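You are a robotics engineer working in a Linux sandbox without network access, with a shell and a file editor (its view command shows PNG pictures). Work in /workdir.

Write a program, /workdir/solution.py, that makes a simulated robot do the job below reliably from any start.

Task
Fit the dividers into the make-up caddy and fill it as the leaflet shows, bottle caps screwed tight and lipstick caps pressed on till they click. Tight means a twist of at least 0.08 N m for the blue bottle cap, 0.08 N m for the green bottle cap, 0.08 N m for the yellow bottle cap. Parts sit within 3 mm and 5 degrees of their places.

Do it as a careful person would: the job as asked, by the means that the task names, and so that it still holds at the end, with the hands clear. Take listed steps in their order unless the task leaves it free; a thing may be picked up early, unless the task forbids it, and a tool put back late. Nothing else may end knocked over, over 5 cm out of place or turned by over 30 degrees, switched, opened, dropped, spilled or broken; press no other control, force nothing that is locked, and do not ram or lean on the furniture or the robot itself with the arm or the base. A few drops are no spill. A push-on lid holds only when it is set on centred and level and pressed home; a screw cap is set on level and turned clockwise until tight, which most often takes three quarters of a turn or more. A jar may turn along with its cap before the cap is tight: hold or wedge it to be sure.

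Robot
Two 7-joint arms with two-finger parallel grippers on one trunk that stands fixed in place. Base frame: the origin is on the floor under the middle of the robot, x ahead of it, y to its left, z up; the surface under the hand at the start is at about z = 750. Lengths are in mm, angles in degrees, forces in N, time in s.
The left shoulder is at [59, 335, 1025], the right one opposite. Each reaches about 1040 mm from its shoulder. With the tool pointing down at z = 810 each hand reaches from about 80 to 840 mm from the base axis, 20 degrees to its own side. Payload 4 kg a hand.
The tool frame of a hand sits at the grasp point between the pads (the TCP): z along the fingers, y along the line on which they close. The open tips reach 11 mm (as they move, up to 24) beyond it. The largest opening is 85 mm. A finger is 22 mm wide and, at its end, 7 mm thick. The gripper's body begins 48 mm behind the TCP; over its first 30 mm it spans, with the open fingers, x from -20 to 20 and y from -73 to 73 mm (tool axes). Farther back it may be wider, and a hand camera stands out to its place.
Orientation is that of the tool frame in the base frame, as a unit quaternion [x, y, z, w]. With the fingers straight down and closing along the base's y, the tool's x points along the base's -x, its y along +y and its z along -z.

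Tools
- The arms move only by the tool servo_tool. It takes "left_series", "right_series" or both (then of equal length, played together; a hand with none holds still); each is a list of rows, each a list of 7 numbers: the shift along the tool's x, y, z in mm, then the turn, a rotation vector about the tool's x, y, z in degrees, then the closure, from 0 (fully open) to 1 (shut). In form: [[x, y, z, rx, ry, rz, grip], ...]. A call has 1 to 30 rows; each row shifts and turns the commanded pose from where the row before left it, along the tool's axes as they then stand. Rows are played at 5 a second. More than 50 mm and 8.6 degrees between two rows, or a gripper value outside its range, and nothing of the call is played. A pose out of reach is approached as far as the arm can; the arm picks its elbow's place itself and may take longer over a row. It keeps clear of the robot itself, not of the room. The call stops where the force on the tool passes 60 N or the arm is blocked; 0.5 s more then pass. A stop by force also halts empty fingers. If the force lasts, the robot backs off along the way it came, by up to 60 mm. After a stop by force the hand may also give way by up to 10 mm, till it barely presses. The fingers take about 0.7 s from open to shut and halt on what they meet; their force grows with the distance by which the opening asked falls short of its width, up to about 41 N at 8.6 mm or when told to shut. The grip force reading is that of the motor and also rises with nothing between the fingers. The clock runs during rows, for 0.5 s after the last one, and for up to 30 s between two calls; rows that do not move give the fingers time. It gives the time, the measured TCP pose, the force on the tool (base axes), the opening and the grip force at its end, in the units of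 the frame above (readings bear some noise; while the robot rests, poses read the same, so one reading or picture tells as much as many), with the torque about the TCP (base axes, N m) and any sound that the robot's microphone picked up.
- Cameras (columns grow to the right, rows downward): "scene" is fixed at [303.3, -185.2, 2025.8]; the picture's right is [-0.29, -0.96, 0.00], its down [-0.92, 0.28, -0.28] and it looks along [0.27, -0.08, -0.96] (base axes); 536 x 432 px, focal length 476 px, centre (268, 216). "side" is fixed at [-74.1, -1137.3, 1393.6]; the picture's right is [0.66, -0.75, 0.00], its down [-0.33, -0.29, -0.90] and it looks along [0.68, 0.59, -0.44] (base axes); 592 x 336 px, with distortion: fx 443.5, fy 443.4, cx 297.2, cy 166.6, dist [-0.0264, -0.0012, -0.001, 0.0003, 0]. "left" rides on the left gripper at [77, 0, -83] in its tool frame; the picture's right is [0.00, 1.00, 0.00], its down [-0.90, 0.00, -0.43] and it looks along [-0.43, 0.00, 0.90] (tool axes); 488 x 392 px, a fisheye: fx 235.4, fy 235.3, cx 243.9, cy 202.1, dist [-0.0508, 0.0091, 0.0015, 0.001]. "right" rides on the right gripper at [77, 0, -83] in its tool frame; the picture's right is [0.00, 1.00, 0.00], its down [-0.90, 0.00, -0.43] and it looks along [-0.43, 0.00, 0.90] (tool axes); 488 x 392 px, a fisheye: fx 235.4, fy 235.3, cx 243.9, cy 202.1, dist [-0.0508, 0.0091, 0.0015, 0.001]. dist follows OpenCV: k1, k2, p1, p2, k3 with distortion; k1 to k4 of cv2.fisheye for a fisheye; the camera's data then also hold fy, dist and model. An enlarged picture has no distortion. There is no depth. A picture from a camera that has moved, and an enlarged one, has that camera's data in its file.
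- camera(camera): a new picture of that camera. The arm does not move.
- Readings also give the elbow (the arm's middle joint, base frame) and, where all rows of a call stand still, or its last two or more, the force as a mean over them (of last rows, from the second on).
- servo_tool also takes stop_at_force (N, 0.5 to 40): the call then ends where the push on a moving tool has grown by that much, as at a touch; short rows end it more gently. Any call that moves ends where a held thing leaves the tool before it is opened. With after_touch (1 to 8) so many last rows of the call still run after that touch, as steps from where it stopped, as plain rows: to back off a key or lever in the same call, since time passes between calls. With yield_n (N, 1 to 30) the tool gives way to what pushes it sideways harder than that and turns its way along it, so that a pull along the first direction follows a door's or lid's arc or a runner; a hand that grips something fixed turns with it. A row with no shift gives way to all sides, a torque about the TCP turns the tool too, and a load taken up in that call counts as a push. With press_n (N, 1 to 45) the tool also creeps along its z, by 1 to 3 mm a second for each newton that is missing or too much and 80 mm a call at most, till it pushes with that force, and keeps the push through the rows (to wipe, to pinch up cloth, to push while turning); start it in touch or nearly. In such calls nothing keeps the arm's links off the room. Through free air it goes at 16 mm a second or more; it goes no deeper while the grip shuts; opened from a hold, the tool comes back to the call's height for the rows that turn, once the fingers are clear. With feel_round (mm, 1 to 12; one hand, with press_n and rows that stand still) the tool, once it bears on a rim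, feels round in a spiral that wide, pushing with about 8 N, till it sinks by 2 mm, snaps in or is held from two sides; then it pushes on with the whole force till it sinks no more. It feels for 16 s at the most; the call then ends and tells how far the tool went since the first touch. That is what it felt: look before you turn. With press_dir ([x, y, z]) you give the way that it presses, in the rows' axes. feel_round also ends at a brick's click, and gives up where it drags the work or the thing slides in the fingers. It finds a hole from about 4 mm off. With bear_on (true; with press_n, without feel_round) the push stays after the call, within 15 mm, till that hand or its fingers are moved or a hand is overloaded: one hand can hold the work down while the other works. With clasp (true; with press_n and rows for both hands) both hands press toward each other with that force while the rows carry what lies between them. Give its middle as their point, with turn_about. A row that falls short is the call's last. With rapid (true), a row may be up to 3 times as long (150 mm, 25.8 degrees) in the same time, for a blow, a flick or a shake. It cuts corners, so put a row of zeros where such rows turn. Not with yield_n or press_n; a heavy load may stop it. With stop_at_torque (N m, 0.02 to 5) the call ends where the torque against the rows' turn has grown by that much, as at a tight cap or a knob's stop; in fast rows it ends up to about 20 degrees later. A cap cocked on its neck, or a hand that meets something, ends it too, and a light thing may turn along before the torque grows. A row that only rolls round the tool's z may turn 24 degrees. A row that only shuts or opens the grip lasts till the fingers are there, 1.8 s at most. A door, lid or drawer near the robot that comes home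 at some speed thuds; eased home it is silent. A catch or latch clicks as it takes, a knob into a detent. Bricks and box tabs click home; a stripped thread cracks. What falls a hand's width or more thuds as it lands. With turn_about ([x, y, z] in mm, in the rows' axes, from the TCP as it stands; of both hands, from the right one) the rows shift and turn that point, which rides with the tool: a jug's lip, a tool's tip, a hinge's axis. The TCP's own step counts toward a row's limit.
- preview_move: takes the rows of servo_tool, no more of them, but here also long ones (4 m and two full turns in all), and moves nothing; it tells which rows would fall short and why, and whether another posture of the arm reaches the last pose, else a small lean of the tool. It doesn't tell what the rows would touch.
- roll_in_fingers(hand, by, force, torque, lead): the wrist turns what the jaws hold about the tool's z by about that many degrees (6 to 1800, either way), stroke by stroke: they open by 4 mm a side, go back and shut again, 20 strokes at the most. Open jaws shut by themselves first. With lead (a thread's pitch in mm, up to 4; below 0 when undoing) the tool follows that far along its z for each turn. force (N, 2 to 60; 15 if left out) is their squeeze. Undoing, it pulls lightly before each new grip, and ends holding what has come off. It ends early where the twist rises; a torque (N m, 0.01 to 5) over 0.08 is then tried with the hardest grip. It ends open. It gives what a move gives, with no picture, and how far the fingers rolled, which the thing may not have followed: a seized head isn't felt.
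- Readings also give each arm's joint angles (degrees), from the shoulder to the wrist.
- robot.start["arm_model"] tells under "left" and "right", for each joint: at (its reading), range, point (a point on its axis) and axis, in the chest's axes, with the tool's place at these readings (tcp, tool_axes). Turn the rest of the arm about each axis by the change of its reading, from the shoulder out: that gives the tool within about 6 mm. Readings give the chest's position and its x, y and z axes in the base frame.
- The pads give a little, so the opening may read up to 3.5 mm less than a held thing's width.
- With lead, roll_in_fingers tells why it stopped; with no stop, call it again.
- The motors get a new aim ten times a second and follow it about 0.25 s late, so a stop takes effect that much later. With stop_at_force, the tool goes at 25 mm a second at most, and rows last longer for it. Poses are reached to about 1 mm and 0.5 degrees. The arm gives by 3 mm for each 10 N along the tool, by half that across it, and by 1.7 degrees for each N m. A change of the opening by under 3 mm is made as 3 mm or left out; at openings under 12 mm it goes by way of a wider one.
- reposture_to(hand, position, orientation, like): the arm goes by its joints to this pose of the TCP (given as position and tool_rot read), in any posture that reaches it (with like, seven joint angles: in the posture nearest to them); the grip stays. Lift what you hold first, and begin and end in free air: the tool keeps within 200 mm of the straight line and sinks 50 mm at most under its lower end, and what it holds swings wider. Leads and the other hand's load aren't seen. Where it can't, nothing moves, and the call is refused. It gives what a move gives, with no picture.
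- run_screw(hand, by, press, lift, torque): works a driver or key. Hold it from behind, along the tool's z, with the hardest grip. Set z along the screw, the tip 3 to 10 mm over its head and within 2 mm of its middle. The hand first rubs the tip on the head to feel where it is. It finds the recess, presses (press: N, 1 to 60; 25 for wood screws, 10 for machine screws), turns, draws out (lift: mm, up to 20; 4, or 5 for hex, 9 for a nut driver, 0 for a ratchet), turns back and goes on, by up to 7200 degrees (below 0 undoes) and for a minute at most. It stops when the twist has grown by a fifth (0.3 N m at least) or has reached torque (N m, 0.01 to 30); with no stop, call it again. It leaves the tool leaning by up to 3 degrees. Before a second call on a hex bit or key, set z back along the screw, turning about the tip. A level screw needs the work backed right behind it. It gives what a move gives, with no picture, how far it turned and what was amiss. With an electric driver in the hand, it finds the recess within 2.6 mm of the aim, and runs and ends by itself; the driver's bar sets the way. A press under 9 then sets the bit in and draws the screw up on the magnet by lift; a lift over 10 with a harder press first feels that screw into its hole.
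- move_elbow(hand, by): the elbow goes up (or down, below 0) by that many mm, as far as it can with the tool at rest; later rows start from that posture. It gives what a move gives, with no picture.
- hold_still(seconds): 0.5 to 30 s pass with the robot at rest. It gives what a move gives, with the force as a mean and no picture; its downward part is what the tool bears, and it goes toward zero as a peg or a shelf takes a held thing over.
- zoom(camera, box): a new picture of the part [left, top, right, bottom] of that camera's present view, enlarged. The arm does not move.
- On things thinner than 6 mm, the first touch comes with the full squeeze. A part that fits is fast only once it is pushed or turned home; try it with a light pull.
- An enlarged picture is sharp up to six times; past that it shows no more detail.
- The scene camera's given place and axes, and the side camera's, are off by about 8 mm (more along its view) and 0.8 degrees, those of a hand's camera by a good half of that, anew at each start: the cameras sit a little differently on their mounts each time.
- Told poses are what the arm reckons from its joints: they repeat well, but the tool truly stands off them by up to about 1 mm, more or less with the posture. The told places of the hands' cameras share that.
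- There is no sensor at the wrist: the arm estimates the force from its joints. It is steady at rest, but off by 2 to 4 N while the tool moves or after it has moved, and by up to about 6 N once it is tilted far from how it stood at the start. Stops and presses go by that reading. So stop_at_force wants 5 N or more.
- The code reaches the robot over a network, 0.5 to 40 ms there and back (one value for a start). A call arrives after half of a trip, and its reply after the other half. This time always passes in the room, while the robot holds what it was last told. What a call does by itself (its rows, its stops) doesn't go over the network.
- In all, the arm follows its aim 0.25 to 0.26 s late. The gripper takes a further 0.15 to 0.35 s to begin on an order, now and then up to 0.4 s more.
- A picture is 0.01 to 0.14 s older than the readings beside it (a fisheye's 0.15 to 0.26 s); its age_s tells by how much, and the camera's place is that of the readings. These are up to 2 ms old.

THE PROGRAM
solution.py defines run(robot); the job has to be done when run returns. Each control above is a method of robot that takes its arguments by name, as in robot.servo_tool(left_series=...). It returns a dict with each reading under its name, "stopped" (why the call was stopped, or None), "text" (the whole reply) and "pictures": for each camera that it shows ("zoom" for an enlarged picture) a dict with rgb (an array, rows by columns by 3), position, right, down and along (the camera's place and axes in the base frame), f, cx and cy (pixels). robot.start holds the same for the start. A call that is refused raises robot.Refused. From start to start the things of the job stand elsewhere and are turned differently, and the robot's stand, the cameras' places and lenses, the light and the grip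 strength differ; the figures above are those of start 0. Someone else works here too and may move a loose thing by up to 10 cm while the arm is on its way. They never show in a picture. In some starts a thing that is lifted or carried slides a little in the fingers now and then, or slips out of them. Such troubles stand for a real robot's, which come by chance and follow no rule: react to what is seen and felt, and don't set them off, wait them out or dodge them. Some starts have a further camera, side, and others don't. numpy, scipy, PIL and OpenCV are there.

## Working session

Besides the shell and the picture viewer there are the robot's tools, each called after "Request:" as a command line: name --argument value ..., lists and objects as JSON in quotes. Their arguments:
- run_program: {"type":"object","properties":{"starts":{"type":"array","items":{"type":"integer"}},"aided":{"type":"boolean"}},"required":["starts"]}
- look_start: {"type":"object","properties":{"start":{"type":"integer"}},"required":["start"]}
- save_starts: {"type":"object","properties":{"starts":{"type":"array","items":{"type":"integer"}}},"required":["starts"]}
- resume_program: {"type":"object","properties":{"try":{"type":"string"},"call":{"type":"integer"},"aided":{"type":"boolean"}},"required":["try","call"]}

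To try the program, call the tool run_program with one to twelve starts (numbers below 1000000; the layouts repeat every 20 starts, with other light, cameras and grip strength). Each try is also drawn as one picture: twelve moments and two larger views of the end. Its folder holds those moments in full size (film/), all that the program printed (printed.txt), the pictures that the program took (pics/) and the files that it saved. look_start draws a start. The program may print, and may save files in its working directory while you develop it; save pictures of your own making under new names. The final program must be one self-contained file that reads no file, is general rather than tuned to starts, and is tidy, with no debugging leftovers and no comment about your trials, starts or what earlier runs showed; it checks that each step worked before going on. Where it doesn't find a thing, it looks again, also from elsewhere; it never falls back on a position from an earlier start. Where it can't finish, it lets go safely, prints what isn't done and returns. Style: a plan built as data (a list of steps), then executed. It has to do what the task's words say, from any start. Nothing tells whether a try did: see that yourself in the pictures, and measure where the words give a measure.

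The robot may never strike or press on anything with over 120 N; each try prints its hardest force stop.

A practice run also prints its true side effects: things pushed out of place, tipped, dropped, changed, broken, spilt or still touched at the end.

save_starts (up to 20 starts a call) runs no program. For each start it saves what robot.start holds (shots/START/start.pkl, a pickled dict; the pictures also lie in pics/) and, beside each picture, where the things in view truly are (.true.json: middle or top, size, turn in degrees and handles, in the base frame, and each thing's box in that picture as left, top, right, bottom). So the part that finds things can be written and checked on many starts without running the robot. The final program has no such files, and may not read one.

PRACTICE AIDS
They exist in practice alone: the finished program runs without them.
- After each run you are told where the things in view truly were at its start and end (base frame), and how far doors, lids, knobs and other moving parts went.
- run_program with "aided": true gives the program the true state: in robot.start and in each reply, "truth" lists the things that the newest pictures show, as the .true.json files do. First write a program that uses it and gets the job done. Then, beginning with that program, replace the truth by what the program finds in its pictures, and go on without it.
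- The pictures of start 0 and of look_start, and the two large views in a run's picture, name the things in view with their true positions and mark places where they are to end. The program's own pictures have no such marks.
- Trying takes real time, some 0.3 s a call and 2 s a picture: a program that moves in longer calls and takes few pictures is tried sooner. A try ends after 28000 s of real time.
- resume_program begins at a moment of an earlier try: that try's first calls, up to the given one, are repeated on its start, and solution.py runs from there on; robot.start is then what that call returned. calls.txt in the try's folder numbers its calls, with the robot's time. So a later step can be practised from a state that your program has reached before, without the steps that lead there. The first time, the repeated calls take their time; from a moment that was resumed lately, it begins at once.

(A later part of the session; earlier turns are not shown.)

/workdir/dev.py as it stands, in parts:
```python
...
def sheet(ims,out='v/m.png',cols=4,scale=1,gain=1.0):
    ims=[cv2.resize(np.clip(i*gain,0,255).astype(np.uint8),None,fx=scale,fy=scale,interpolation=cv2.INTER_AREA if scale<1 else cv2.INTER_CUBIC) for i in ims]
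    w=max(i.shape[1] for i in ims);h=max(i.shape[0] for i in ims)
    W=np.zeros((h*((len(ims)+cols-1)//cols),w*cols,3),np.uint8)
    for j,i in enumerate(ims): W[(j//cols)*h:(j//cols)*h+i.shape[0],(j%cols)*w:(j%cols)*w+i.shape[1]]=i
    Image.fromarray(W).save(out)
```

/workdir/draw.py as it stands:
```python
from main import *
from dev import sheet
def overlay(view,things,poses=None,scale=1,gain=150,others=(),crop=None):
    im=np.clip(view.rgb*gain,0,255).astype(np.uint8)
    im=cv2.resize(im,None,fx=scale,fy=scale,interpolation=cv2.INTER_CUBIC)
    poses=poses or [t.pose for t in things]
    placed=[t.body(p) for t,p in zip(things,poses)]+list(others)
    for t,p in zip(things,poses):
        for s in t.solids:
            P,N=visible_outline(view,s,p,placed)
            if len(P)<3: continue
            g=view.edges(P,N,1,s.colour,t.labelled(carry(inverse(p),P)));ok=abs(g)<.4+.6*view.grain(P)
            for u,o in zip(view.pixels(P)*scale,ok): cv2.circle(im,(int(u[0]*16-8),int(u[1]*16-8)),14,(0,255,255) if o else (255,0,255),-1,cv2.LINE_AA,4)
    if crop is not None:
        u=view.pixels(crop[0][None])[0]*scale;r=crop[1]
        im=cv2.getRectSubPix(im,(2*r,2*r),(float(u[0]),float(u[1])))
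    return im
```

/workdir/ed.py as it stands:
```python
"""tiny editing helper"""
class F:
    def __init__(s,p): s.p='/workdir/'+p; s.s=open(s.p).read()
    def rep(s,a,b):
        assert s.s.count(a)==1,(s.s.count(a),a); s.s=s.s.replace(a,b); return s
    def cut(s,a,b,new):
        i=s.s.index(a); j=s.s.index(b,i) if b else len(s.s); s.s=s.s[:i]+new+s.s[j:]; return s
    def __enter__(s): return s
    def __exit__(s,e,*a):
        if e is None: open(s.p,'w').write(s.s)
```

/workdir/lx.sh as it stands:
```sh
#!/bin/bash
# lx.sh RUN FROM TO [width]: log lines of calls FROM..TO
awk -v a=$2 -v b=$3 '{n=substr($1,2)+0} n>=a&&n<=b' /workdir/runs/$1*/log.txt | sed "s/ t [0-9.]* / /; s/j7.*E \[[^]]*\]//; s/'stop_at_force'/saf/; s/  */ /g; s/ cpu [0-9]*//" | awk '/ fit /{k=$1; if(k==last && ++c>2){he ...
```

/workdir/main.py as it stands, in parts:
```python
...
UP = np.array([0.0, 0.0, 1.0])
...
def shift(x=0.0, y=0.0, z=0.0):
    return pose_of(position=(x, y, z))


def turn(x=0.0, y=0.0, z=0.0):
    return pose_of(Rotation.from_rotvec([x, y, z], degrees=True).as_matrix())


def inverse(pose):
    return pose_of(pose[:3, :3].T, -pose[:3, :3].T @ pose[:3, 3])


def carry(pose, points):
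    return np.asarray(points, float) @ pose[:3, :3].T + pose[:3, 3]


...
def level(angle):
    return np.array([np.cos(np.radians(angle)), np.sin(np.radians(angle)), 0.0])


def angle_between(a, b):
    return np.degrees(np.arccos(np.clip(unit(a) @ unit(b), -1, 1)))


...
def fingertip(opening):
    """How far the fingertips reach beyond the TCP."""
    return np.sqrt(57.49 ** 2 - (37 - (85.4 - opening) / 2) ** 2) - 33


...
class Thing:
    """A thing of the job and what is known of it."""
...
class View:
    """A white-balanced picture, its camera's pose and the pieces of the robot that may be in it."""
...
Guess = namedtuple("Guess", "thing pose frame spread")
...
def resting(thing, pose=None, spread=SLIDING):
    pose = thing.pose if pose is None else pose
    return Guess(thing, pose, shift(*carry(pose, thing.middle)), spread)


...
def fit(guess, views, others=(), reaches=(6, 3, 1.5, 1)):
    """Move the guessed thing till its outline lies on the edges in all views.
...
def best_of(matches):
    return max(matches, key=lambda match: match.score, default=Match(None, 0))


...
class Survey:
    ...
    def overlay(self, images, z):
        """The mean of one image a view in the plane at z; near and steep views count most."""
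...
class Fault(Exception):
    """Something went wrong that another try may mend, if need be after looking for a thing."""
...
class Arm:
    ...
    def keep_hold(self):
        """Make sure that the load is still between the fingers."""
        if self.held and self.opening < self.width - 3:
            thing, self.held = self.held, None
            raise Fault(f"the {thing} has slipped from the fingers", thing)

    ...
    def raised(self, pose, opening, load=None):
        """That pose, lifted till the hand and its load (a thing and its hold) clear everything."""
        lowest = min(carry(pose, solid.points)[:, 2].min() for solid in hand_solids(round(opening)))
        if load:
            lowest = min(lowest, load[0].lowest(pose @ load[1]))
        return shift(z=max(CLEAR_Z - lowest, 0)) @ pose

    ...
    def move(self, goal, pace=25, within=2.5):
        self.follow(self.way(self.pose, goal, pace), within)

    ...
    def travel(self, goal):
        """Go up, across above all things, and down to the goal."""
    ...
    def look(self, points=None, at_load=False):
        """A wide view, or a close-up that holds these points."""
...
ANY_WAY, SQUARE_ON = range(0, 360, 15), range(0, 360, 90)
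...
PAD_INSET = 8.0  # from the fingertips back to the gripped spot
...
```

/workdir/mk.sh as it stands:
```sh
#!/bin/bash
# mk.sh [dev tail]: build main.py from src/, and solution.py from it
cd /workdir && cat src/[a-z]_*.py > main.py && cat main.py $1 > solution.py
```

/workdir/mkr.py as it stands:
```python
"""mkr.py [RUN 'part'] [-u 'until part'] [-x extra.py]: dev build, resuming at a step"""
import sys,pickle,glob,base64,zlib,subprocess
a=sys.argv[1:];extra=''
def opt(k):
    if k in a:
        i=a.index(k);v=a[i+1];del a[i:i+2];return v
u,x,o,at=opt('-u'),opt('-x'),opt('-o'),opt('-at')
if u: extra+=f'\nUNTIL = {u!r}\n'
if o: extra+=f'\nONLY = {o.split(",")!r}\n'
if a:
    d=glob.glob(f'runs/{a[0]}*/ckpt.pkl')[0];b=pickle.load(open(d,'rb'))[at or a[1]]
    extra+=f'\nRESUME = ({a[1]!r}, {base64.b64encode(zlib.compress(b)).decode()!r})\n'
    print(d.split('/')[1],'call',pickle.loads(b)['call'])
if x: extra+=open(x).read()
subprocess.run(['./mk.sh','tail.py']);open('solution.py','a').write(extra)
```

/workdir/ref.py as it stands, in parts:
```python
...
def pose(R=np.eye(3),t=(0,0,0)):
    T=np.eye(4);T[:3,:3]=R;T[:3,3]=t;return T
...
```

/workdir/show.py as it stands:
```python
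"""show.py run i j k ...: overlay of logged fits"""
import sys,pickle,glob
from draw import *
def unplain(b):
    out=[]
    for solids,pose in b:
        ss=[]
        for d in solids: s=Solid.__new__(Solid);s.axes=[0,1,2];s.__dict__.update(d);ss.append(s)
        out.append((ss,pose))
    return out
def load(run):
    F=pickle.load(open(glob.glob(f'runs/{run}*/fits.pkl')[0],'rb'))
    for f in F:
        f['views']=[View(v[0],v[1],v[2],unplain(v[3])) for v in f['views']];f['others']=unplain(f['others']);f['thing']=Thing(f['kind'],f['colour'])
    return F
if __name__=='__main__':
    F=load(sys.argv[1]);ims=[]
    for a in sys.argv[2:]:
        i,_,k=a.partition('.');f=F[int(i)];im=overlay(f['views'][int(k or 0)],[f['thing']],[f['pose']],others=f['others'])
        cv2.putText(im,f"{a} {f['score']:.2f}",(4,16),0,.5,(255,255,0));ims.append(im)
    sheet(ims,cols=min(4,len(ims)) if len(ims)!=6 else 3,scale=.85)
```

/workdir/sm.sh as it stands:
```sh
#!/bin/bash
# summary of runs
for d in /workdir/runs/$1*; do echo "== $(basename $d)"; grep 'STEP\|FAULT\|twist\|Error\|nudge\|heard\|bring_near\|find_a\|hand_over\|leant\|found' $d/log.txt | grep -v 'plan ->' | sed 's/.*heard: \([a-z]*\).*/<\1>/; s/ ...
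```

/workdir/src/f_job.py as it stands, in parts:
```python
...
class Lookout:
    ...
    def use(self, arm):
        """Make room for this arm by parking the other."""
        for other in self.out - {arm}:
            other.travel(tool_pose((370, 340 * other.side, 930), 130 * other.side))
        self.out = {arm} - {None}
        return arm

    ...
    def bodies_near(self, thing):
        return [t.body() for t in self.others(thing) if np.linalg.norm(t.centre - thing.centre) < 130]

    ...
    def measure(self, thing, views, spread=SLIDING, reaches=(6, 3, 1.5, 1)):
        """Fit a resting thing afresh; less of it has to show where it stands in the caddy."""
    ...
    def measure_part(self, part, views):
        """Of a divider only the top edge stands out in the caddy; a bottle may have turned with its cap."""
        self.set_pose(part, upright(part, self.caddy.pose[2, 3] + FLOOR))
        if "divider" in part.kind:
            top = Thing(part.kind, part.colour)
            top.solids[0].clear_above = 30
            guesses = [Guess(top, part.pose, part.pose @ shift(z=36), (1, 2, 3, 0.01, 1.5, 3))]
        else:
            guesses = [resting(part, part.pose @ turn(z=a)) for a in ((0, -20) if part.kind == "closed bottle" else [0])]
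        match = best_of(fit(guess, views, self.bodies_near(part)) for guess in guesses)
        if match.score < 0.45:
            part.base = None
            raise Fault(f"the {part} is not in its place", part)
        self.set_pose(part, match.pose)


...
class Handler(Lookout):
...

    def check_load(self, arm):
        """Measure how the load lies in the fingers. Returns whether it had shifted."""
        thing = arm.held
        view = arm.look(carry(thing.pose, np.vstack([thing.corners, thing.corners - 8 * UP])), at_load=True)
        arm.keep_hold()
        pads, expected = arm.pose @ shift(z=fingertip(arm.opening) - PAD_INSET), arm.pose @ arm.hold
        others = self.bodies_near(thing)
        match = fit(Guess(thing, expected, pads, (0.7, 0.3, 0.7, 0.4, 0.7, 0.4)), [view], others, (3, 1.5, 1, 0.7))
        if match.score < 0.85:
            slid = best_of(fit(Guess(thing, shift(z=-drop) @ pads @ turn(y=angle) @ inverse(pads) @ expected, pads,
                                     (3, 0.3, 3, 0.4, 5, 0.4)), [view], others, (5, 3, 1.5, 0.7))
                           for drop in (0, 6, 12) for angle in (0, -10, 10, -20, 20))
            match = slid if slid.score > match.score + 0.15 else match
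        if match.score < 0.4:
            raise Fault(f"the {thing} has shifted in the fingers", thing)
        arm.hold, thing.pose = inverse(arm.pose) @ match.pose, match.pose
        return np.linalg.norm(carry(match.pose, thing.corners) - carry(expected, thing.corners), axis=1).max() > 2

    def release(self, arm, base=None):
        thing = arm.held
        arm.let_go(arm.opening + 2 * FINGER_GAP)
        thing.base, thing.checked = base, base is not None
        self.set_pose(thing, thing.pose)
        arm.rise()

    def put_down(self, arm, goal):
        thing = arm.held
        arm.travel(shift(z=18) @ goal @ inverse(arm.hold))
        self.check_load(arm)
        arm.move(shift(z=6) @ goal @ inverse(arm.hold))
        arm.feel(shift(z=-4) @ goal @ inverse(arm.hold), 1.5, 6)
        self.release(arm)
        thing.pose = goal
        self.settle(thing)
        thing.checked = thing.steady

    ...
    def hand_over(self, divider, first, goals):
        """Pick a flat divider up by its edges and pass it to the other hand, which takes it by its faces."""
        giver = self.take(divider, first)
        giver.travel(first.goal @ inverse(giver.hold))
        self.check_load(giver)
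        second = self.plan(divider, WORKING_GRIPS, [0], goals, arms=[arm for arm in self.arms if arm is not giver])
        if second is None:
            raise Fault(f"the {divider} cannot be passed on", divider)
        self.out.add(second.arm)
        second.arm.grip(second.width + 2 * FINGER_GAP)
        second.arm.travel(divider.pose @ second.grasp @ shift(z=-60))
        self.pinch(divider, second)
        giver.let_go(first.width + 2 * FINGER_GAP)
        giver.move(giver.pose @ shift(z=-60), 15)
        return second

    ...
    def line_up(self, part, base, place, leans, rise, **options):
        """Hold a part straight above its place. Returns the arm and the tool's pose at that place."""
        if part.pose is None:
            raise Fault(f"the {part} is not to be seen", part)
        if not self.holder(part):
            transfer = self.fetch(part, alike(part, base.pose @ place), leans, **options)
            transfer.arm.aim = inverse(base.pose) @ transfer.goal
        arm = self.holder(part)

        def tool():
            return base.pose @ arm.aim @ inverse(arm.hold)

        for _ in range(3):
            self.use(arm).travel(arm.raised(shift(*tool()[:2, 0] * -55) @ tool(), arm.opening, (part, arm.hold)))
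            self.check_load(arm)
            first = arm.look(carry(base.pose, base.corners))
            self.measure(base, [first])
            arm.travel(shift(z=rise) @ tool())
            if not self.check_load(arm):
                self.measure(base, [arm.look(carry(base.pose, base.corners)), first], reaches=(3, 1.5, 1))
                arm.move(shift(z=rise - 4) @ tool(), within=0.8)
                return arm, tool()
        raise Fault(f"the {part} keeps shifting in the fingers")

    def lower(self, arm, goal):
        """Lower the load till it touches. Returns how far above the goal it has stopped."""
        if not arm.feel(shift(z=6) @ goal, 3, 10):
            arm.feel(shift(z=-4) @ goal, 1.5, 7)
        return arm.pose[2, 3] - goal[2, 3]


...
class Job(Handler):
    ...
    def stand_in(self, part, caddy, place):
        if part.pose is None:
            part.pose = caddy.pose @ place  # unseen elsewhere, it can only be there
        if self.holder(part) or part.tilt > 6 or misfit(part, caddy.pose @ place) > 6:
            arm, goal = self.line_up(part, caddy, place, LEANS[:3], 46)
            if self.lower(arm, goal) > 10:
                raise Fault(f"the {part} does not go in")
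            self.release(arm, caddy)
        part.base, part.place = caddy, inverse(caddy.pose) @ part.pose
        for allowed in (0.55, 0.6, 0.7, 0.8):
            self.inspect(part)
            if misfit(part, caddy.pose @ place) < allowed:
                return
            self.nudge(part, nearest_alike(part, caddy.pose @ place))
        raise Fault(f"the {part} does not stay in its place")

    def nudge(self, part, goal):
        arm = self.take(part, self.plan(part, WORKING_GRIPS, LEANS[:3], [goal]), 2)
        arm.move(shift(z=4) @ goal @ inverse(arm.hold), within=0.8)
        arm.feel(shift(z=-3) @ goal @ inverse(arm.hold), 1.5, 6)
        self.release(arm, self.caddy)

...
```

View /workdir/v/m1.png

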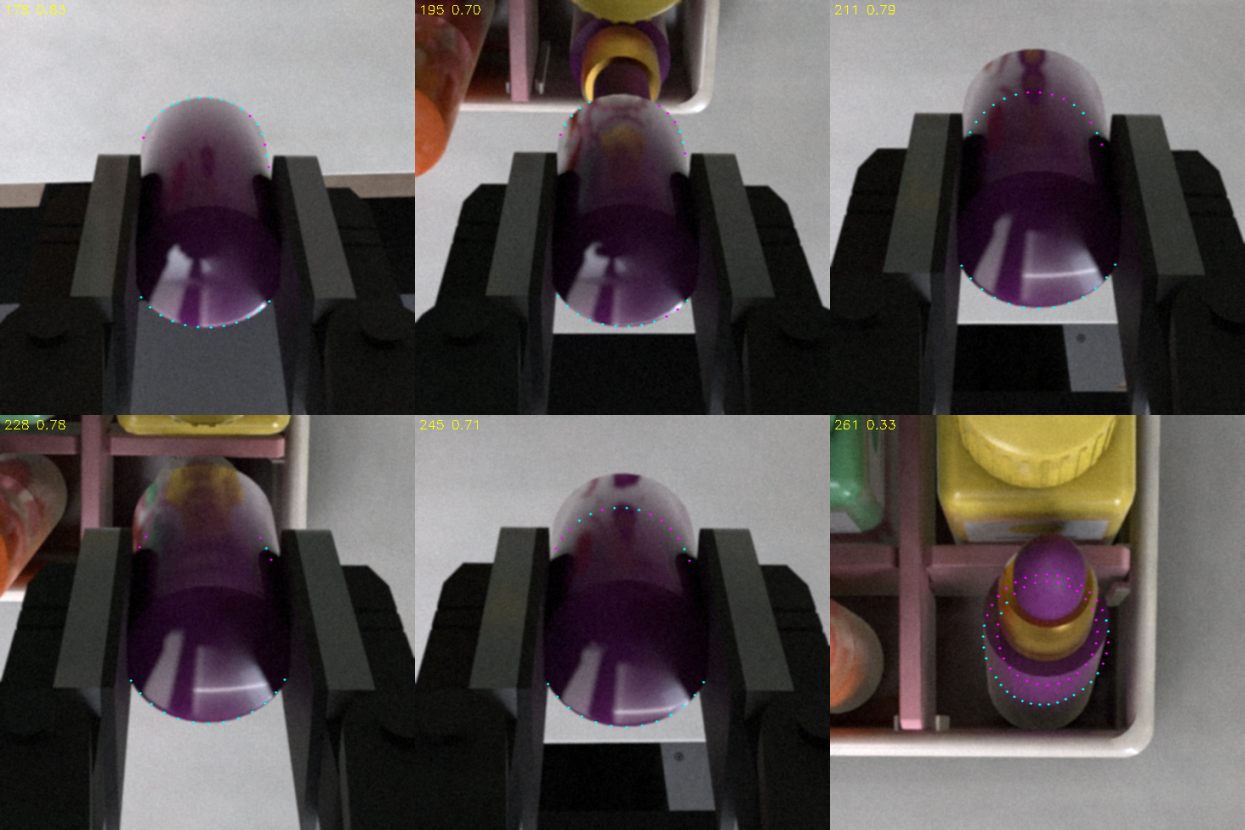

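```bash
cd /workdir && cat > slides.py <<'EOF'
"""first in-hand fits: which moved or scored low"""
import sys,pickle,glob,numpy as np
from main import *
np.set_printoptions(precision=1,suppress=True)
for d in sorted(sum((glob.glob(f'runs/{a}*/fits.pkl') for a in sys.argv[1:]),[])):
    F=pickle.load(open(d,'rb'));n=0;sc={}
    for i,f in enumerate(F):
        if f['guess'][2][0]==0.7 and f['truth']:
            t=Thing(f['kind'],f['colour']);p=f['guess'][0];n+=1
            e=np.array(f['truth']['centre'])-carry(p,{'closed bottle': (0, 0, 36.5), 'closed lipstick': (0, 0, 35.5)}.get(t.kind, t.middle));dt=f['truth']['tilt']-angle_between(p[:3,2],UP)
            sc.setdefault(f['kind'],[]).append(f['score'])
            if np.linalg.norm(e)>2.2 or abs(dt)>2.2: print(d[5:16],i,t,'score %.2f'%f['score'],'true-exp',e,'dtilt %.1f'%dt)
    print(d[5:16],n,{k:round(min(v),2) for k,v in sc.items()})
EOF
python3 slides.py 02 | cut -c1-210 | head -70
```

```text
020_start0/ 0 {}
021_start0/ 0 {}
022_start0/ 4 {'bottle cap': np.float64(0.91)}
023_start0/ 154 orange lipstick cap score 0.91 true-exp [-0.   2.  -0.8] dtilt 2.6
023_start0/ 21 {'bottle cap': np.float64(0.9), 'lipstick': np.float64(0.83), 'lipstick cap': np.float64(0.52)}
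024_start1/ 116 orange lipstick score 0.96 true-exp [-0.   0.6  2.1] dtilt -0.2
024_start1/ 32 {'caddy': np.float64(0.98), 'long divider': np.float64(1.0), 'short divider': np.float64(0.97), 'bottle': np.float64(0.86), 'bottle cap': np.float64(0.89), 'lipstick': np.float64(0.76), 'lipstick
024_start2/ 4 pink long divider score 0.89 true-exp [ 0.3  0.1 -3.4] dtilt 0.5
024_start2/ 6 pink long divider score 0.92 true-exp [ 0.2  0.6 -2.9] dtilt -0.3
024_start2/ 29 blue bottle score 0.87 true-exp [ 0.9  0.3 -3.4] dtilt -0.1
024_start2/ 37 green bottle score 1.00 true-exp [-0.1 -0.3 -3.4] dtilt 0.7
024_start2/ 41 green bottle score 0.73 true-exp [ 0.4  0.2 -3.7] dtilt -0.1
024_start2/ 26 {'caddy': np.float64(0.96), 'long divider': np.float64(0.89), 'short divider': np.float64(1.0), 'bottle': np.float64(0.73), 'bottle cap': np.float64(0.85), 'lipstick': np.float64(0.93)}
024_start3/ 24 {'caddy': np.float64(0.96), 'long divider': np.float64(1.0), 'short divider': np.float64(1.0), 'bottle': np.float64(0.87), 'bottle cap': np.float64(0.94), 'lipstick': np.float64(0.78)}
024_start4/ 141 yellow bottle cap score 0.94 true-exp [-0.2 -0.2  0.5] dtilt 179.9
024_start4/ 143 yellow bottle cap score 0.94 true-exp [ 0.2  0.1 -0.3] dtilt 179.6
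024_start4/ 145 yellow bottle cap score 1.00 true-exp [-0.3  0.6 -0.1] dtilt 180.0
024_start4/ 147 yellow bottle cap score 0.87 true-exp [ 0.5  0.3 -1. ] dtilt 180.0
024_start4/ 149 yellow bottle cap score 1.00 true-exp [ 0.1  0.1 -0.6] dtilt 179.8
024_start4/ 151 yellow bottle cap score 0.87 true-exp [ 0.4  0.3 -0.3] dtilt 179.8
024_start4/ 153 yellow bottle cap score 1.00 true-exp [ 0.2 -0.5 -0.1] dtilt 179.8
024_start4/ 155 yellow bottle cap score 0.87 true-exp [-0.1 -0.2 -0.8] dtilt 179.8
024_start4/ 157 yellow bottle cap score 1.00 true-exp [ 0.7  0.4 -0.8] dtilt 179.8
024_start4/ 159 yellow bottle cap score 0.87 true-exp [-0.3 -0.3 -0.5] dtilt 180.0
024_start4/ 29 {'caddy': np.float64(0.8), 'long divider': np.float64(0.93), 'short divider': np.float64(0.42), 'bottle': np.float64(0.89), 'bottle cap': np.float64(0.85)}
025_start2/ 2 {'bottle cap': np.float64(0.86)}
026_start5/ 7 {'caddy': np.float64(0.97), 'long divider': np.float64(0.94), 'short divider': np.float64(0.73)}
026_start6/ 26 pink long divider score 0.92 true-exp [-0.1  0.9 -2.8] dtilt -0.2
026_start6/ 9 {'caddy': np.float64(0.83), 'long divider': np.float64(0.92), 'short divider': np.float64(0.91)}
027_start5/ 1 cream caddy score 0.97 true-exp [-0.   0.  -4.2] dtilt 0.8
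027_start5/ 6 {'caddy': np.float64(0.97), 'long divider': np.float64(0.94), 'short divider': np.float64(0.73)}
028_start2/ 159 red lipstick cap score 0.87 true-exp [ 0.6 -0.5 -1.4] dtilt 2.6
028_start2/ 34 {'caddy': np.float64(0.96), 'long divider': np.float64(1.0), 'short divider': np.float64(1.0), 'bottle': np.float64(0.9), 'bottle cap': np.float64(0.91), 'lipstick': np.float64(0.7), 'lipstick ca
028_start3/ 211 purple lipstick cap score 0.79 true-exp [ 2.1 -0.  -1. ] dtilt 18.8
028_start3/ 228 purple lipstick cap score 0.78 true-exp [ 2.9  0.5 -0.1] dtilt 18.8
028_start3/ 245 purple lipstick cap score 0.71 true-exp [ 1.6  0.4 -0.9] dtilt 13.7
028_start3/ 35 {'caddy': np.float64(0.94), 'long divider': np.float64(0.94), 'short divider': np.float64(1.0), 'bottle': np.float64(0.89), 'bottle cap': np.float64(0.91), 'lipstick': np.float64(0.79), 'lipstick
028_start4/ 53 pink short divider score 0.35 true-exp [-0.6  0.1 -1.8] dtilt 2.8
028_start4/ 36 {'caddy': np.float64(0.79), 'long divider': np.float64(0.96), 'short divider': np.float64(0.35), 'bottle': np.float64(0.89), 'bottle cap': np.float64(0.88), 'lipstick': np.float64(0.79), 'lipstic
```

```bash
cd /workdir && cat > t7.py <<'EOF'
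from show import *
import glob,os
np.set_printoptions(precision=1,suppress=True)
E=[]
for d in ['023','024_start1','024_start2','024_start3','024_start4','026_start5','026_start6','027','028_start2','028_start3','028_start4']:
    F=pickle.load(open(glob.glob(f'runs/{d}*/fits.pkl')[0],'rb'))
    for i,f in enumerate(F):
        if f['guess'][2][0]!=0.7 or not f['truth']: continue
        t=Thing(f['kind'],f['colour']);p,pads,_=f['guess'];x=f['truth']
        if abs(x['tilt']-angle_between(p[:3,2],UP))>10: continue
        v=f['views'][0];view=View(v[0],v[1],v[2],unplain(v[3]));oth=unplain(f['others'])
        sp=(0.7,.3,1,.4,2.5 if t.size[0]>50 else .7,.4)
        ms=[fit(Guess(t,shift(z=-dr)@p,pads,sp),[view],oth,(3,1.5,1,.7)) for dr in (0,3.5,7)]
        k=int(np.argmax([m.score-0.1*(j>0) for j,m in enumerate(ms)]));m=ms[k]
        mid={'closed bottle': (0, 0, 36.5), 'closed lipstick': (0, 0, 35.5)}.get(t.kind, t.middle)
        e=carry(m.pose,mid)-x['centre'];dt=angle_between(m.pose[:3,2],UP)-x['tilt'];mv=np.linalg.norm(carry(m.pose,t.corners)-carry(p,t.corners),axis=1).max()
        E.append((*e,dt))
        if k or np.linalg.norm(e)>1.8 or abs(dt)>1.6 or mv>1.5 or m.score<.65: print(d,i,t,k,[round(float(q.score),2) for q in ms],'moved %.1f'%mv,'err',e,'dtilt %.1f'%dt)
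print(len(E),np.std(E,0))
EOF
python3 t7.py | head -60
```

```text
023 83 orange lipstick 0 [0.89, 0.93, 0.91] moved 1.5 err [-0.5  0.3 -0.5] dtilt 0.5
023 93 purple lipstick 0 [0.86, 0.88, 0.55] moved 1.6 err [ 0.7  0.3 -0.6] dtilt 1.1
023 154 orange lipstick cap 0 [0.94, 0.91, 0.17] moved 3.1 err [-0.  -0.2 -0.9] dtilt -1.5
023 173 orange lipstick cap 0 [0.6, 0.47, 0.52] moved 0.3 err [ 0.3  0.1 -0.3] dtilt 0.1
023 194 purple lipstick cap 0 [0.53, 0.23, 0.0] moved 1.3 err [ 0.2  0.6 -0.5] dtilt 0.5
023 211 purple lipstick cap 1 [0.8, 0.92, 0.31] moved 0.9 err [-0.9  0.5 -1.7] dtilt -0.5
024_start1 1 cream caddy 0 [0.98, 0.97, 0.86] moved 1.8 err [-0.8 -0.5 -1.2] dtilt 0.3
024_start1 28 blue bottle 0 [0.96, 0.88, 0.53] moved 1.7 err [ 0.   0.3 -0.2] dtilt 0.7
024_start1 116 orange lipstick 0 [0.96, 0.87, 0.88] moved 0.5 err [-0.3 -0.6 -2.1] dtilt 0.4
024_start2 1 cream caddy 0 [0.95, 0.95, 0.95] moved 4.5 err [-0.5 -0.8 -1.6] dtilt 0.6
024_start2 4 pink long divider 0 [1.0, 1.0, 0.97] moved 3.5 err [-0.2  0.   2.9] dtilt 2.0
024_start2 6 pink long divider 0 [0.98, 0.98, 0.95] moved 2.9 err [-0.3 -0.4  2.1] dtilt 1.8
024_start2 29 blue bottle 0 [0.87, 0.97, 0.97] moved 3.0 err [-0.5 -0.2  0.6] dtilt 0.2
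024_start2 37 green bottle 0 [1.0, 0.98, 0.94] moved 2.8 err [0.  0.4 0.7] dtilt -0.6
024_start2 41 green bottle 0 [0.94, 0.95, 0.97] moved 3.7 err [-0.5  0.3  0.2] dtilt 0.3
024_start2 86 green bottle cap 0 [0.85, 0.88, 0.13] moved 0.2 err [-0.5 -0.2  0.1] dtilt -1.7
024_start2 103 green bottle cap 0 [0.85, 0.86, 0.25] moved 0.3 err [-0.5  0.  -0.5] dtilt -1.7
024_start3 1 cream caddy 0 [0.96, 0.93, 0.96] moved 2.1 err [-0.4 -0.8 -0.8] dtilt 0.6
024_start4 30 pink short divider 0 [0.5, 0.38, 0.19] moved 0.4 err [ 0.2 -0.3 -0.1] dtilt 0.6
024_start4 53 pink short divider 0 [0.42, 0.39, 0.23] moved 0.1 err [-0.   0.1 -0.3] dtilt 0.2
026_start6 1 cream caddy 0 [0.84, 0.85, 0.54] moved 2.1 err [-0.8 -0.2 -0.4] dtilt -0.0
026_start6 23 pink long divider 0 [0.97, 0.78, 0.16] moved 1.4 err [-0.5 -0.   1.2] dtilt 1.7
026_start6 26 pink long divider 0 [0.96, 0.97, 0.94] moved 2.5 err [ 0.1 -0.9  2.4] dtilt 1.9
027 1 cream caddy 0 [0.96, 0.95, 0.93] moved 5.7 err [-0.1  0.3  7.4] dtilt 0.6
028_start2 1 cream caddy 0 [0.94, 0.94, 0.94] moved 4.2 err [ 0.1 -1.5 -2.1] dtilt 0.4
028_start2 101 red lipstick 0 [0.93, 0.93, 0.49] moved 1.5 err [-0.2 -0.2 -0.8] dtilt -0.0
028_start2 159 red lipstick cap 0 [0.93, 0.9, 0.94] moved 2.0 err [-0.5  0.5 -0.3] dtilt -2.1
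028_start3 1 cream caddy 0 [0.93, 0.92, 0.89] moved 2.2 err [-0.1 -0.6 -1. ] dtilt 0.6
028_start3 5 pink long divider 0 [0.92, 0.94, 1.0] moved 1.7 err [-0.5  0.2  0.1] dtilt 1.3
028_start3 172 orange lipstick cap 1 [0.83, 1.0, 0.36] moved 1.4 err [ 0.2 -0.  -1.1] dtilt 0.4
028_start4 30 pink short divider 0 [0.43, 0.41, 0.23] moved 0.0 err [0.2 0.6 0.2] dtilt 0.1
028_start4 53 pink short divider 0 [0.39, 0.43, 0.26] moved 4.2 err [-0.2 -0.1  0.3] dtilt 0.7
028_start4 75 pink short divider 0 [0.48, 0.41, 0.29] moved 0.0 err [-0.  -0.5  0.1] dtilt 0.2
028_start4 188 orange lipstick 0 [0.88, 0.93, 0.52] moved 1.9 err [-0.2  0.2 -1.2] dtilt -0.2
028_start4 195 purple lipstick 0 [0.91, 0.92, 0.53] moved 1.6 err [-0.1  0.6 -1.4] dtilt 0.0
028_start4 269 purple lipstick cap 0 [0.63, 0.7, 0.31] moved 0.3 err [ 0.4  0.3 -0.1] dtilt 0.4
246 [0.4 0.4 0.8 0.6]
```

```bash
cd /workdir && ./lx.sh 028_start3 849 856 | grep fit; cat > t7.py <<'EOF'
from show import *
np.set_printoptions(precision=1,suppress=True)
F=load('028_start3');ims=[]
for i,f in enumerate(F):
    if i>261 and f['kind']=='lipstick' and len(f['views'])==2:
        t=f['thing'];p=f['guess'][0]
        gs=[Guess(t,p@shift(z=30)@turn(*12*level(a))@shift(z=-28),p@shift(z=30),(5,5,1,8,8,8)) for a in range(0,360,90)]
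        ms=[fit(g,f['views'],f['others']) for g in gs];m=best_of(ms)
        print(i,round(f['score'],2),[round(float(q.score),2) for q in ms],carry(m.pose,t.middle)-f['truth']['centre'],angle_between(m.pose[:3,2],UP))
        if len(ims)<4: ims+=[overlay(v,[t],[m.pose],others=f['others']) for v in f['views']]
sheet(ims,cols=4,scale=.7)
EOF
python3 t7.py
```

```text
[855] fit 262 cream caddy views 2 score 0.92 moved [-0.6 -0.1 0. ] [ 0. -0. 0.2] at [366.7 -1.3 769. ] err [-0.3 -0.3 0. ] yaw -0.16 tilt 0.0 0
[855] fit 263 purple lipstick views 2 score 0.4 moved [ 2.4 -1.7 0. ] [ 0. 0. -1.3] at [347.4 -48. 793.5] err [-1.6 -1. -1.5] yaw tilt 0.0 14
263 0.4 [0.38, 0.68, 0.54, 0.36] [-1.1 -0.7 -0.1] 14.23427705041781
266 0.38 [0.77, 0.64, 0.31, 0.6] [-1.1 -0.7 -0.4] 14.190862735541405
271 0.38 [0.77, 0.66, 0.38, 0.62] [-1.1 -0.4 -0.4] 14.19936210884032
275 0.32 [0.31, 0.32, 0.7, 0.28] [-1.1 -0.5 -0.5] 14.291942957937462
```

```bash
cd /workdir && cat > e1.py <<'EOF'
from ed import F
with F('src/f_job.py') as f:
    f.cut("    def check_load(self, arm):","    def release(self",'''    def check_load(self, arm):
        """Measure how the load lies in the fingers: it may have slid down, and swung if it is held off its middle.
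        Returns the score, and how far it has shifted."""
        thing = arm.held
        view = arm.look(carry(thing.pose, np.vstack([thing.corners, thing.corners - 8 * UP])), at_load=True)
        arm.keep_hold()
        pads, expected = arm.pose @ shift(z=fingertip(arm.opening) - PAD_INSET), arm.pose @ arm.hold
        lever = abs(np.cross(thing.centre - pads[:3, 3], UP) @ pads[:3, 1])
        spread = (0.7, 0.3, 1, 0.4, min(0.5 + lever / 6, 3), 0.4)
        matches = [fit(Guess(thing, shift(z=-drop) @ expected, pads, spread), [view], self.bodies_near(thing),
                       (3, 1.5, 1, 0.7)) for drop in (0, 3.5, 7)]
        match = max(matches, key=lambda match: match.score + 0.1 * (match is matches[0]))
        arm.hold, thing.pose = inverse(arm.pose) @ match.pose, match.pose
        shifts = carry(match.pose, thing.corners) - carry(expected, thing.corners)
        return match.score, np.linalg.norm(shifts, axis=1).max()

    def make_sure_of_load(self, arm):
        """The same over the bare desk, where the load has to show plainly."""
        if self.check_load(arm)[0] < 0.4:
            raise Fault(f"the {arm.held} has shifted in the fingers", arm.held)

''')
    f.rep('''        self.check_load(arm)
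        arm.move(shift(z=6) @ goal''','''        self.make_sure_of_load(arm)
        arm.move(shift(z=6) @ goal''')
    f.rep("        self.check_load(giver)\n","        self.make_sure_of_load(giver)\n")
    f.cut('''        for _ in range(3):
            self.use(arm).travel(arm.raised(shift(*tool()''',"    def lower(self",'''        for last in (False, False, True):
            self.use(arm).travel(arm.raised(shift(*tool()[:2, 0] * -55) @ tool(), arm.opening, (part, arm.hold)))
            self.make_sure_of_load(arm)
            first = arm.look(carry(base.pose, base.corners))
            self.measure(base, [first])
            arm.travel(shift(z=rise) @ tool())
            if last or self.check_load(arm)[1] < 2:
                break
        self.measure(base, [arm.look(carry(base.pose, base.corners)), first], reaches=(3, 1.5, 1))
        arm.move(shift(z=rise - 4) @ tool(), within=0.8)
        return arm, tool()

''')
    f.rep('''        match = best_of(fit(guess, views, self.bodies_near(part)) for guess in guesses)
''','''        match = best_of(fit(guess, views, self.bodies_near(part)) for guess in guesses)
        if match.score < 0.55 and "divider" not in part.kind:
            leaning = best_of(fit(resting(part, part.pose @ shift(z=30) @ turn(*12 * level(angle)) @ shift(z=-28),
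                                          (5, 5, 1, 8, 8, 8)), views, self.bodies_near(part)) for angle in SQUARE_ON)
            match = leaning if leaning.score > match.score + 0.15 else match
''')
    f.rep('''"""Of a divider only the top edge stands out in the caddy; a bottle may have turned with its cap."""''',
          '''"""Of a divider only the top edge stands out in the caddy. Other parts may lean in their cells,
        and a bottle may have turned with its cap."""''')
    f.rep('''                return
            self.nudge(''','''                return
            if part.tilt > 6:
                raise Fault(f"the {part} leans in its cell")
            self.nudge(''')
EOF
python3 e1.py && grep -h 'marks .* cap' runs/02[5-8]*/log.txt | cut -d' ' -f4- | sort | cut -c1-80
```

```text
blue bottle cap [0.15, -0.009] tilt 0.0 true 0
blue bottle cap [0.15, -0.01] tilt 0.0 true 0
blue bottle cap [0.15, 0.021] tilt 0.0 true 0
green bottle cap [0.15, -0.006] tilt 0.0 true 0
green bottle cap [0.15, 0.018] tilt 0.0 true 0
green bottle cap [0.15, 0.027] tilt 0.0 true 0
green bottle cap [0.15, 0.027] tilt 0.0 true 0
orange lipstick cap [0.15, -0.005] tilt 0.0 true 0
orange lipstick cap [0.15, 0.005] tilt 0.0 true 0
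orange lipstick cap [0.15, 0.014] tilt 0.0 true 0
purple lipstick cap [0.15, 0.029] tilt 0.0 true 0
purple lipstick cap [0.15, 0.069] tilt 0.0 true 0
purple lipstick cap [0.15, 0.072] tilt 0.0 true 0
red lipstick cap [0.15, 0.007] tilt 0.0 true 0
red lipstick cap [0.15, 0.017] tilt 0.0 true 0
red lipstick cap [0.15, 0.0] tilt 0.0 true 0
red lipstick cap [0.15, 0.479] tilt 90.0 true 88
yellow bottle cap [0.15, -0.005] tilt 0.0 true 0
yellow bottle cap [0.15, -0.007] tilt 0.0 true 0
yellow bottle cap [0.15, 0.025] tilt 0.0 true 0
```

```bash
cd /workdir && python3 mkr.py && python3 -c "import ast;ast.parse(open('solution.py').read())" && python3 -m pyflakes main.py 2>&1 | head
```

```text
python3.13: No module named pyflakes
```

Request:
run_program --starts '[7,10,11,15]' --aided true

```text
start 7: the program ran to its end; ended at 1539 s after 1056 calls; force stops 0; side effects: none; picture: runs/029_start7/film.png
truly, at the start (base frame, mm): cream make-up caddy middle [613.0, 119.0, 775.0], turned -80.0 degrees; long pink divider middle [758.0, 319.0, 780.0], turned -90.0 degrees; short pink divider middle [758.0, 271.0, 780.0], turned -90.0 degrees; short pink divider middle [758.0, 223.0, 780.0], turned -90.0 degrees; red lipstick middle [833.0, 84.0, 791.0], turned -136.0 degrees; orange lipstick middle [590.0, -41.0, 791.0], turned 157.0 degrees; purple lipstick middle [651.0, 246.0, 791.0], turned -100.0 degrees; blue lotion bottle middle [870.0, -310.0, 789.0], turned 53.0 degrees; green lotion bottle middle [557.0, -164.0, 792.0], turned -73.0 degrees; yellow lotion bottle middle [723.0, -240.0, 792.0], turned 49.0 degrees; red lipstick cap middle [635.0, -209.0, 773.0], turned 104.0 degrees; orange lipstick cap middle [700.0, -100.0,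 773.0], turned -134.0 degrees; purple lipstick cap middle [567.0, -228.0, 773.0], turned -133.0 degrees; blue bottle cap middle [751.0, 100.0, 766.0], turned -57.0 degrees; green bottle cap middle [646.0, -103.0, 766.0], turned 99.0 degrees; yellow bottle cap middle [835.0, -201.0, 766.0], turned -63.0 degrees
truly, at the end (base frame, mm): cream make-up caddy middle [366.0, 2.0, 769.0], turned -90.0 degrees; long pink divider middle [361.0, 2.0, 776.0], turned -180.0 degrees; short pink divider middle [366.0, -20.0, 776.0], turned -90.0 degrees; short pink divider middle [366.0, 24.0, 776.0], turned -90.0 degrees; red lipstick middle [345.0, 45.0, 793.0], turned -19.0 degrees; orange lipstick middle [345.0, 1.0, 793.0], turned -90.0 degrees; purple lipstick middle [343.0, -43.0, 793.0], turned 2.0 degrees; blue lotion bottle middle [384.0, 46.0, 794.0], turned -179.0 degrees; green lotion bottle middle [384.0, 2.0, 794.0], turned 91.0 degrees; yellow lotion bottle middle [384.0, -43.0, 794.0], turned -179.0 degrees; red lipstick cap middle [345.0, 45.0, 818.0], turned 107.0 degrees; orange lipstick cap middle [345.0, 1.0, 818.0], turned -161.0 degrees; purple lipstick cap middle [343.0, -43.0, 818.0], turned -45.0 degrees; blue bottle cap middle [384.0, 46.0, 830.0], turned 52.0 degrees; green bottle cap middle [384.0, 2.0, 830.0], turned 177.0 degrees; yellow bottle cap middle [384.0, -43.0, 830.0], turned 151.0 degrees
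long divider: the pink long divider has slipped from the fingers
long divider: the pink long divider has slipped from the fingers
yellow bottle cap: the yellow bottle cap has slipped from the fingers
purple lipstick cap: the purple lipstick cap has slipped from the fingers
The caddy is filled.

start 10: the program ran to its end; ended at 1286 s after 896 calls; force stops 0; side effects: none; picture: runs/029_start10/film.png
truly, at the start (base frame, mm): cream make-up caddy middle [509.0, 46.0, 775.0], turned 176.0 degrees; long pink divider middle [669.0, 363.0, 780.0], turned -90.0 degrees; short pink divider middle [669.0, 315.0, 780.0], turned -90.0 degrees; short pink divider middle [669.0, 267.0, 780.0], turned -90.0 degrees; red lipstick middle [704.0, 54.0, 791.0], turned -20.0 degrees; orange lipstick middle [722.0, 209.0, 791.0], turned -50.0 degrees; purple lipstick middle [513.0, 139.0, 791.0], turned -176.0 degrees; blue lotion bottle middle [654.0, -90.0, 792.0], turned 107.0 degrees; green lotion bottle middle [561.0, -254.0, 792.0], turned 32.0 degrees; yellow lotion bottle middle [540.0, -101.0, 792.0], turned 126.0 degrees; red lipstick cap middle [548.0, -294.0, 767.0], turned 10.0 degrees; orange lipstick cap middle [635.0, -1.0, 773.0], turned 51.0 degrees; purple lipstick cap middle [694.0, -276.0, 773.0], turned 90.0 degrees; blue bottle cap middle [744.0, -108.0, 766.0], turned 167.0 degrees; green bottle cap middle [669.0, 124.0, 766.0], turned -113.0 degrees; yellow bottle cap middle [759.0, -220.0, 764.0], turned -79.0 degrees
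truly, at the end (base frame, mm): cream make-up caddy middle [367.0, 1.0, 769.0], turned -90.0 degrees; long pink divider middle [362.0, 1.0, 776.0], turned 180.0 degrees; short pink divider middle [367.0, -21.0, 776.0], turned -90.0 degrees; short pink divider middle [367.0, 23.0, 776.0], turned -90.0 degrees; red lipstick middle [346.0, 45.0, 793.0], turned 14.0 degrees; orange lipstick middle [346.0, 1.0, 793.0], turned 68.0 degrees; purple lipstick middle [346.0, -44.0, 793.0], turned -63.0 degrees; blue lotion bottle middle [384.0, 46.0, 794.0], turned -90.0 degrees; green lotion bottle middle [383.0, 0.0, 794.0], turned -179.0 degrees; yellow lotion bottle middle [384.0, -43.0, 794.0], turned -90.0 degrees; red lipstick cap middle [346.0, 45.0, 818.0], turned 48.0 degrees; orange lipstick cap middle [346.0, 1.0, 818.0], turned 71.0 degrees; purple lipstick cap middle [346.0, -44.0, 818.0], turned -9.0 degrees; blue bottle cap middle [384.0, 46.0, 830.0], turned -57.0 degrees; green bottle cap middle [383.0, 0.0, 830.0], turned -36.0 degrees; yellow bottle cap middle [384.0, -43.0, 830.0], turned -131.0 degrees
caddy: the cream caddy is not where it was
The caddy is filled.

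start 11: the program ran to its end; ended at 1242 s after 856 calls; force stops 0; side effects: lint roller was pushed out of place; trolley was pushed out of place; picture: runs/029_start11/film.png
truly, at the start (base frame, mm): cream make-up caddy middle [528.0, -87.0, 775.0], turned 178.0 degrees; long pink divider middle [670.0, 271.0, 780.0], turned -88.0 degrees; short pink divider middle [672.0, 223.0, 780.0], turned -88.0 degrees; short pink divider middle [674.0, 175.0, 780.0], turned -88.0 degrees; red lipstick middle [495.0, 49.0, 791.0], turned 93.0 degrees; orange lipstick middle [674.0, 364.0, 761.0], turned -178.0 degrees; purple lipstick middle [518.0, 225.0, 791.0], turned -16.0 degrees; blue lotion bottle middle [529.0, -329.0, 792.0], turned -47.0 degrees; green lotion bottle middle [751.0, -236.0, 792.0], turned -28.0 degrees; yellow lotion bottle middle [739.0, 115.0, 792.0], turned -167.0 degrees; red lipstick cap middle [665.0, -118.0, 773.0], turned 133.0 degrees; orange lipstick cap middle [617.0, -225.0, 773.0], turned -5.0 degrees; purple lipstick cap middle [816.0, -337.0, 767.0], turned 141.0 degrees; blue bottle cap middle [751.0, -149.0, 766.0], turned 170.0 degrees; green bottle cap middle [487.0, 281.0, 766.0], turned -6.0 degrees; yellow bottle cap middle [552.0, 123.0, 766.0], turned 168.0 degrees
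truly, at the end (base frame, mm): cream make-up caddy middle [365.0, 1.0, 769.0], turned -92.0 degrees; long pink divider middle [360.0, 1.0, 776.0], turned 178.0 degrees; short pink divider middle [364.0, -21.0, 776.0], turned -92.0 degrees; short pink divider middle [366.0, 23.0, 776.0], turned -92.0 degrees; red lipstick middle [346.0, 45.0, 793.0], turned 57.0 degrees; orange lipstick middle [344.0, 2.0, 793.0], turned -167.0 degrees; purple lipstick middle [341.0, -42.0, 793.0], turned -36.0 degrees; blue lotion bottle middle [384.0, 44.0, 794.0], turned 89.0 degrees; green lotion bottle middle [382.0, 0.0, 794.0], turned 89.0 degrees; yellow lotion bottle middle [381.0, -45.0, 794.0], turned 88.0 degrees; red lipstick cap middle [346.0, 45.0, 818.0], turned 117.0 degrees; orange lipstick cap middle [344.0, 2.0, 818.0], turned 44.0 degrees; purple lipstick cap middle [341.0, -42.0, 818.0], turned -40.0 degrees; blue bottle cap middle [384.0, 44.0, 830.0], turned 154.0 degrees; green bottle cap middle [382.0, 0.0, 830.0], turned 71.0 degrees; yellow bottle cap middle [381.0, -45.0, 830.0], turned -119.0 degrees
caddy: the cream caddy is not where it was
The caddy is filled.

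start 15: the program ran to its end; ended at 1425 s after 969 calls; force stops 0; side effects: trolley was pushed out of place; lint roller was pushed out of place; picture: runs/029_start15/film.png
truly, at the start (base frame, mm): cream make-up caddy middle [532.0, -14.0, 775.0], turned -43.0 degrees; long pink divider middle [707.0, 205.0, 780.0], turned -90.0 degrees; short pink divider middle [707.0, 157.0, 780.0], turned -90.0 degrees; short pink divider middle [706.0, 109.0, 780.0], turned -90.0 degrees; red lipstick middle [502.0, 187.0, 791.0], turned 157.0 degrees; orange lipstick middle [505.0, 252.0, 791.0], turned -37.0 degrees; purple lipstick middle [674.0, 305.0, 761.0], turned -2.0 degrees; blue lotion bottle middle [582.0, -189.0, 792.0], turned 155.0 degrees; green lotion bottle middle [844.0, -331.0, 766.0], turned 33.0 degrees; yellow lotion bottle middle [634.0, -279.0, 792.0], turned -10.0 degrees; red lipstick cap middle [626.0, -429.0, 773.0], turned 6.0 degrees; orange lipstick cap middle [487.0, -328.0, 773.0], turned 116.0 degrees; purple lipstick cap middle [699.0, -119.0, 773.0], turned -38.0 degrees; blue bottle cap middle [539.0, -394.0, 766.0], turned -112.0 degrees; green bottle cap middle [557.0, 148.0, 766.0], turned 180.0 degrees; yellow bottle cap middle [699.0, -28.0, 766.0], turned -26.0 degrees
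truly, at the end (base frame, mm): cream make-up caddy middle [365.0, -2.0, 769.0], turned 90.0 degrees; long pink divider middle [371.0, -2.0, 776.0], turned 180.0 degrees; short pink divider middle [365.0, -24.0, 776.0], turned 90.0 degrees; short pink divider middle [365.0, 20.0, 776.0], turned 90.0 degrees; red lipstick middle [387.0, -46.0, 793.0], turned 123.0 degrees; orange lipstick middle [388.0, -1.0, 793.0], turned -22.0 degrees; purple lipstick middle [388.0, 43.0, 793.0], turned 132.0 degrees; blue lotion bottle middle [348.0, -47.0, 794.0], turned -90.0 degrees; green lotion bottle middle [348.0, -2.0, 794.0], turned 90.0 degrees; yellow lotion bottle middle [349.0, 42.0, 794.0], turned 179.0 degrees; red lipstick cap middle [387.0, -46.0, 818.0], turned 9.0 degrees; orange lipstick cap middle [388.0, -1.0, 818.0], turned 104.0 degrees; purple lipstick cap middle [388.0, 43.0, 818.0], turned 60.0 degrees; blue bottle cap middle [348.0, -47.0, 830.0], turned 41.0 degrees; green bottle cap middle [348.0, -2.0, 830.0], turned -122.0 degrees; yellow bottle cap middle [349.0, 42.0, 830.0], turned 162.0 degrees
green bottle: the green bottle is not where it was
The caddy is filled.
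```

```bash
cd /workdir && ./sm.sh 029 | sed 's/~[-.0-9]* //g' | cut -c1-1500; grep -n 'leant\|brush\|touched\|bump' runs/029_start1[15]/log.txt | cut -c1-330 | head
```

```text
== 029_start10
[0] the cameras [8] the desk find_all [34] caddy [38] FAULT cream caddy is not where it was find_again {0 0.95 [542.6 -10.8 775.7] tilt 0.08 | [542, -11, 775], 0} [50] caddy+ [68] longD [100] first shortD [129] second shortD [159] blueB [188] greenB [215] yellowB [244] blueB cap bring_near [379] blueB+ nudge [403] greenB cap [515] greenB+ nudge [539] yellowB cap bring_near [663] yellowB+ nudge [689] redL [718] orangeL [746] purpleL [774] redL cap <snap> [802] redL+ [808] orangeL cap <snap> [834] orangeL+ [840] purpleL cap <snap> [877] purpleL+ [883] all parts 
== 029_start11
[0] the cameras [8] the desk find_all [34] caddy [38] FAULT cream caddy is not where it was find_again {0 0.95 [570.1 -56.8 775.5] tilt 0.22 | [569, -56, 775], 0} [50] caddy+ [68] longD [99] first shortD [131] second shortD [162] blueB [190] greenB [217] yellowB [255] blueB cap bring_near [353] blueB+ nudge [378] greenB cap [462] greenB+ nudge [488] yellowB cap [572] yellowB+ nudge [599] redL [627] orangeL bring_near !!!the left forearm leant 6 [684] purpleL [712] redL cap <snap> [740] redL+ [746] orangeL cap <snap> [772] orangeL+ [778] purpleL cap bring_near <snap> [819] purpleL+ nudge [843] all parts 
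== 029_start15
[0] the cameras [8] the desk find_all {0 0.4 [ 817.9 -323.8  766.4] tilt 92.01 | [844, -331, 766], 90} [34] caddy [54] longD [87] first shortD [116] second shortD [147] blueB nudge [194] greenB [203] FAULT greenB is not where it was find_again {1 0.62 [ 843.8 -331.   765.5] tilt 91.28 | [844, -331, 766], 90} find_all [255] found 2 wood full rack score 0.43 at [707.8 156.8 776.7] tilt 0.32 true None {3 0.59 [ 843.8 -330.6  766.1] tilt 91.11 | [844, -331, 766], 90} {4 0.49 [ 843.9 -330.4  765.5] tilt 90.74 | [844, -331, 766], 90} [265] greenB+ bring_near bring_near [344] yellowB [372] blueB cap [462] blueB+ nudge [486] greenB cap [586] greenB++ nudge [612] yellowB cap bring_near [706] yellowB+ nudge [730] redL [757] orangeL [793] purpleL bring_near !!!the left forearm leant 9 [847] redL cap <snap> [884] redL+ [890] orangeL cap <snap> [918] orangeL+ [924] purpleL cap <snap> [950] purpleL+ [956] all parts 
== 029_start7
[0] the cameras [8] the desk find_all [34] caddy [53] longD [65] FAULT pink longD has slipped from the fingers find_again {0 0.97 [758.3 335.6 774.6] tilt 90.13 | [759, 336, 774], 90} [77] longD+ hand_over [98] FAULT pink longD has slipped from the fingers find_again {1 0.97 [609.5  62.3 758.3] tilt 89.66 | [609, 63, 758], 90} [110] longD++ hand_over [160] first shortD [193] second shortD [223] blueB bring_near [279] greenB [307] yellowB [334] blueB cap bring_near [447] blueB+ nudge [471] greenB cap [565] greenB+ nudge [589] yellowB cap bring_near <thud> [611] FAULT yellowB cap has slipped from the fingers find_again {2 0.96 [ 696.8 -193.6  766.1] tilt 0.69 | [697, -195, 766], 0} [623] yellowB cap+ [726] yellowB+ nudge [752] redL bring_near [804] orangeL [832] purpleL nudge [885] redL cap <snap> [912] redL+ [918] orangeL cap <snap> [946] orangeL+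 [952] purpleL cap [964] FAULT purpleL cap has slipped from the fingers find_again {3 0.83 [ 355.8 -212.   760.9] tilt 85.62 | [356, -213, 761], 88} [976] purpleL cap+ bring_near <snap> [1037] purpleL+ [1043] all parts 
runs/029_start11/log.txt:742:[641]    l 19  t 957.0 [677.  361.8 809.2] F [-2.6 -0.8  0.1] Mz 0.01 w 34.8 0.1 j7 -69.5 E [ 408.  408. 1248.] the left forearm leant on something, up to 6 N
runs/029_start15/log.txt:897:[804]    l 18  t 1209.5 [676.3 303.4 808.9] F [-0.3  3.1 -0.9] Mz 0.03 w 34.8 0.0 j7 -69.8 E [ 415.  370. 1247.] the left forearm leant on something, up to 9 N
```

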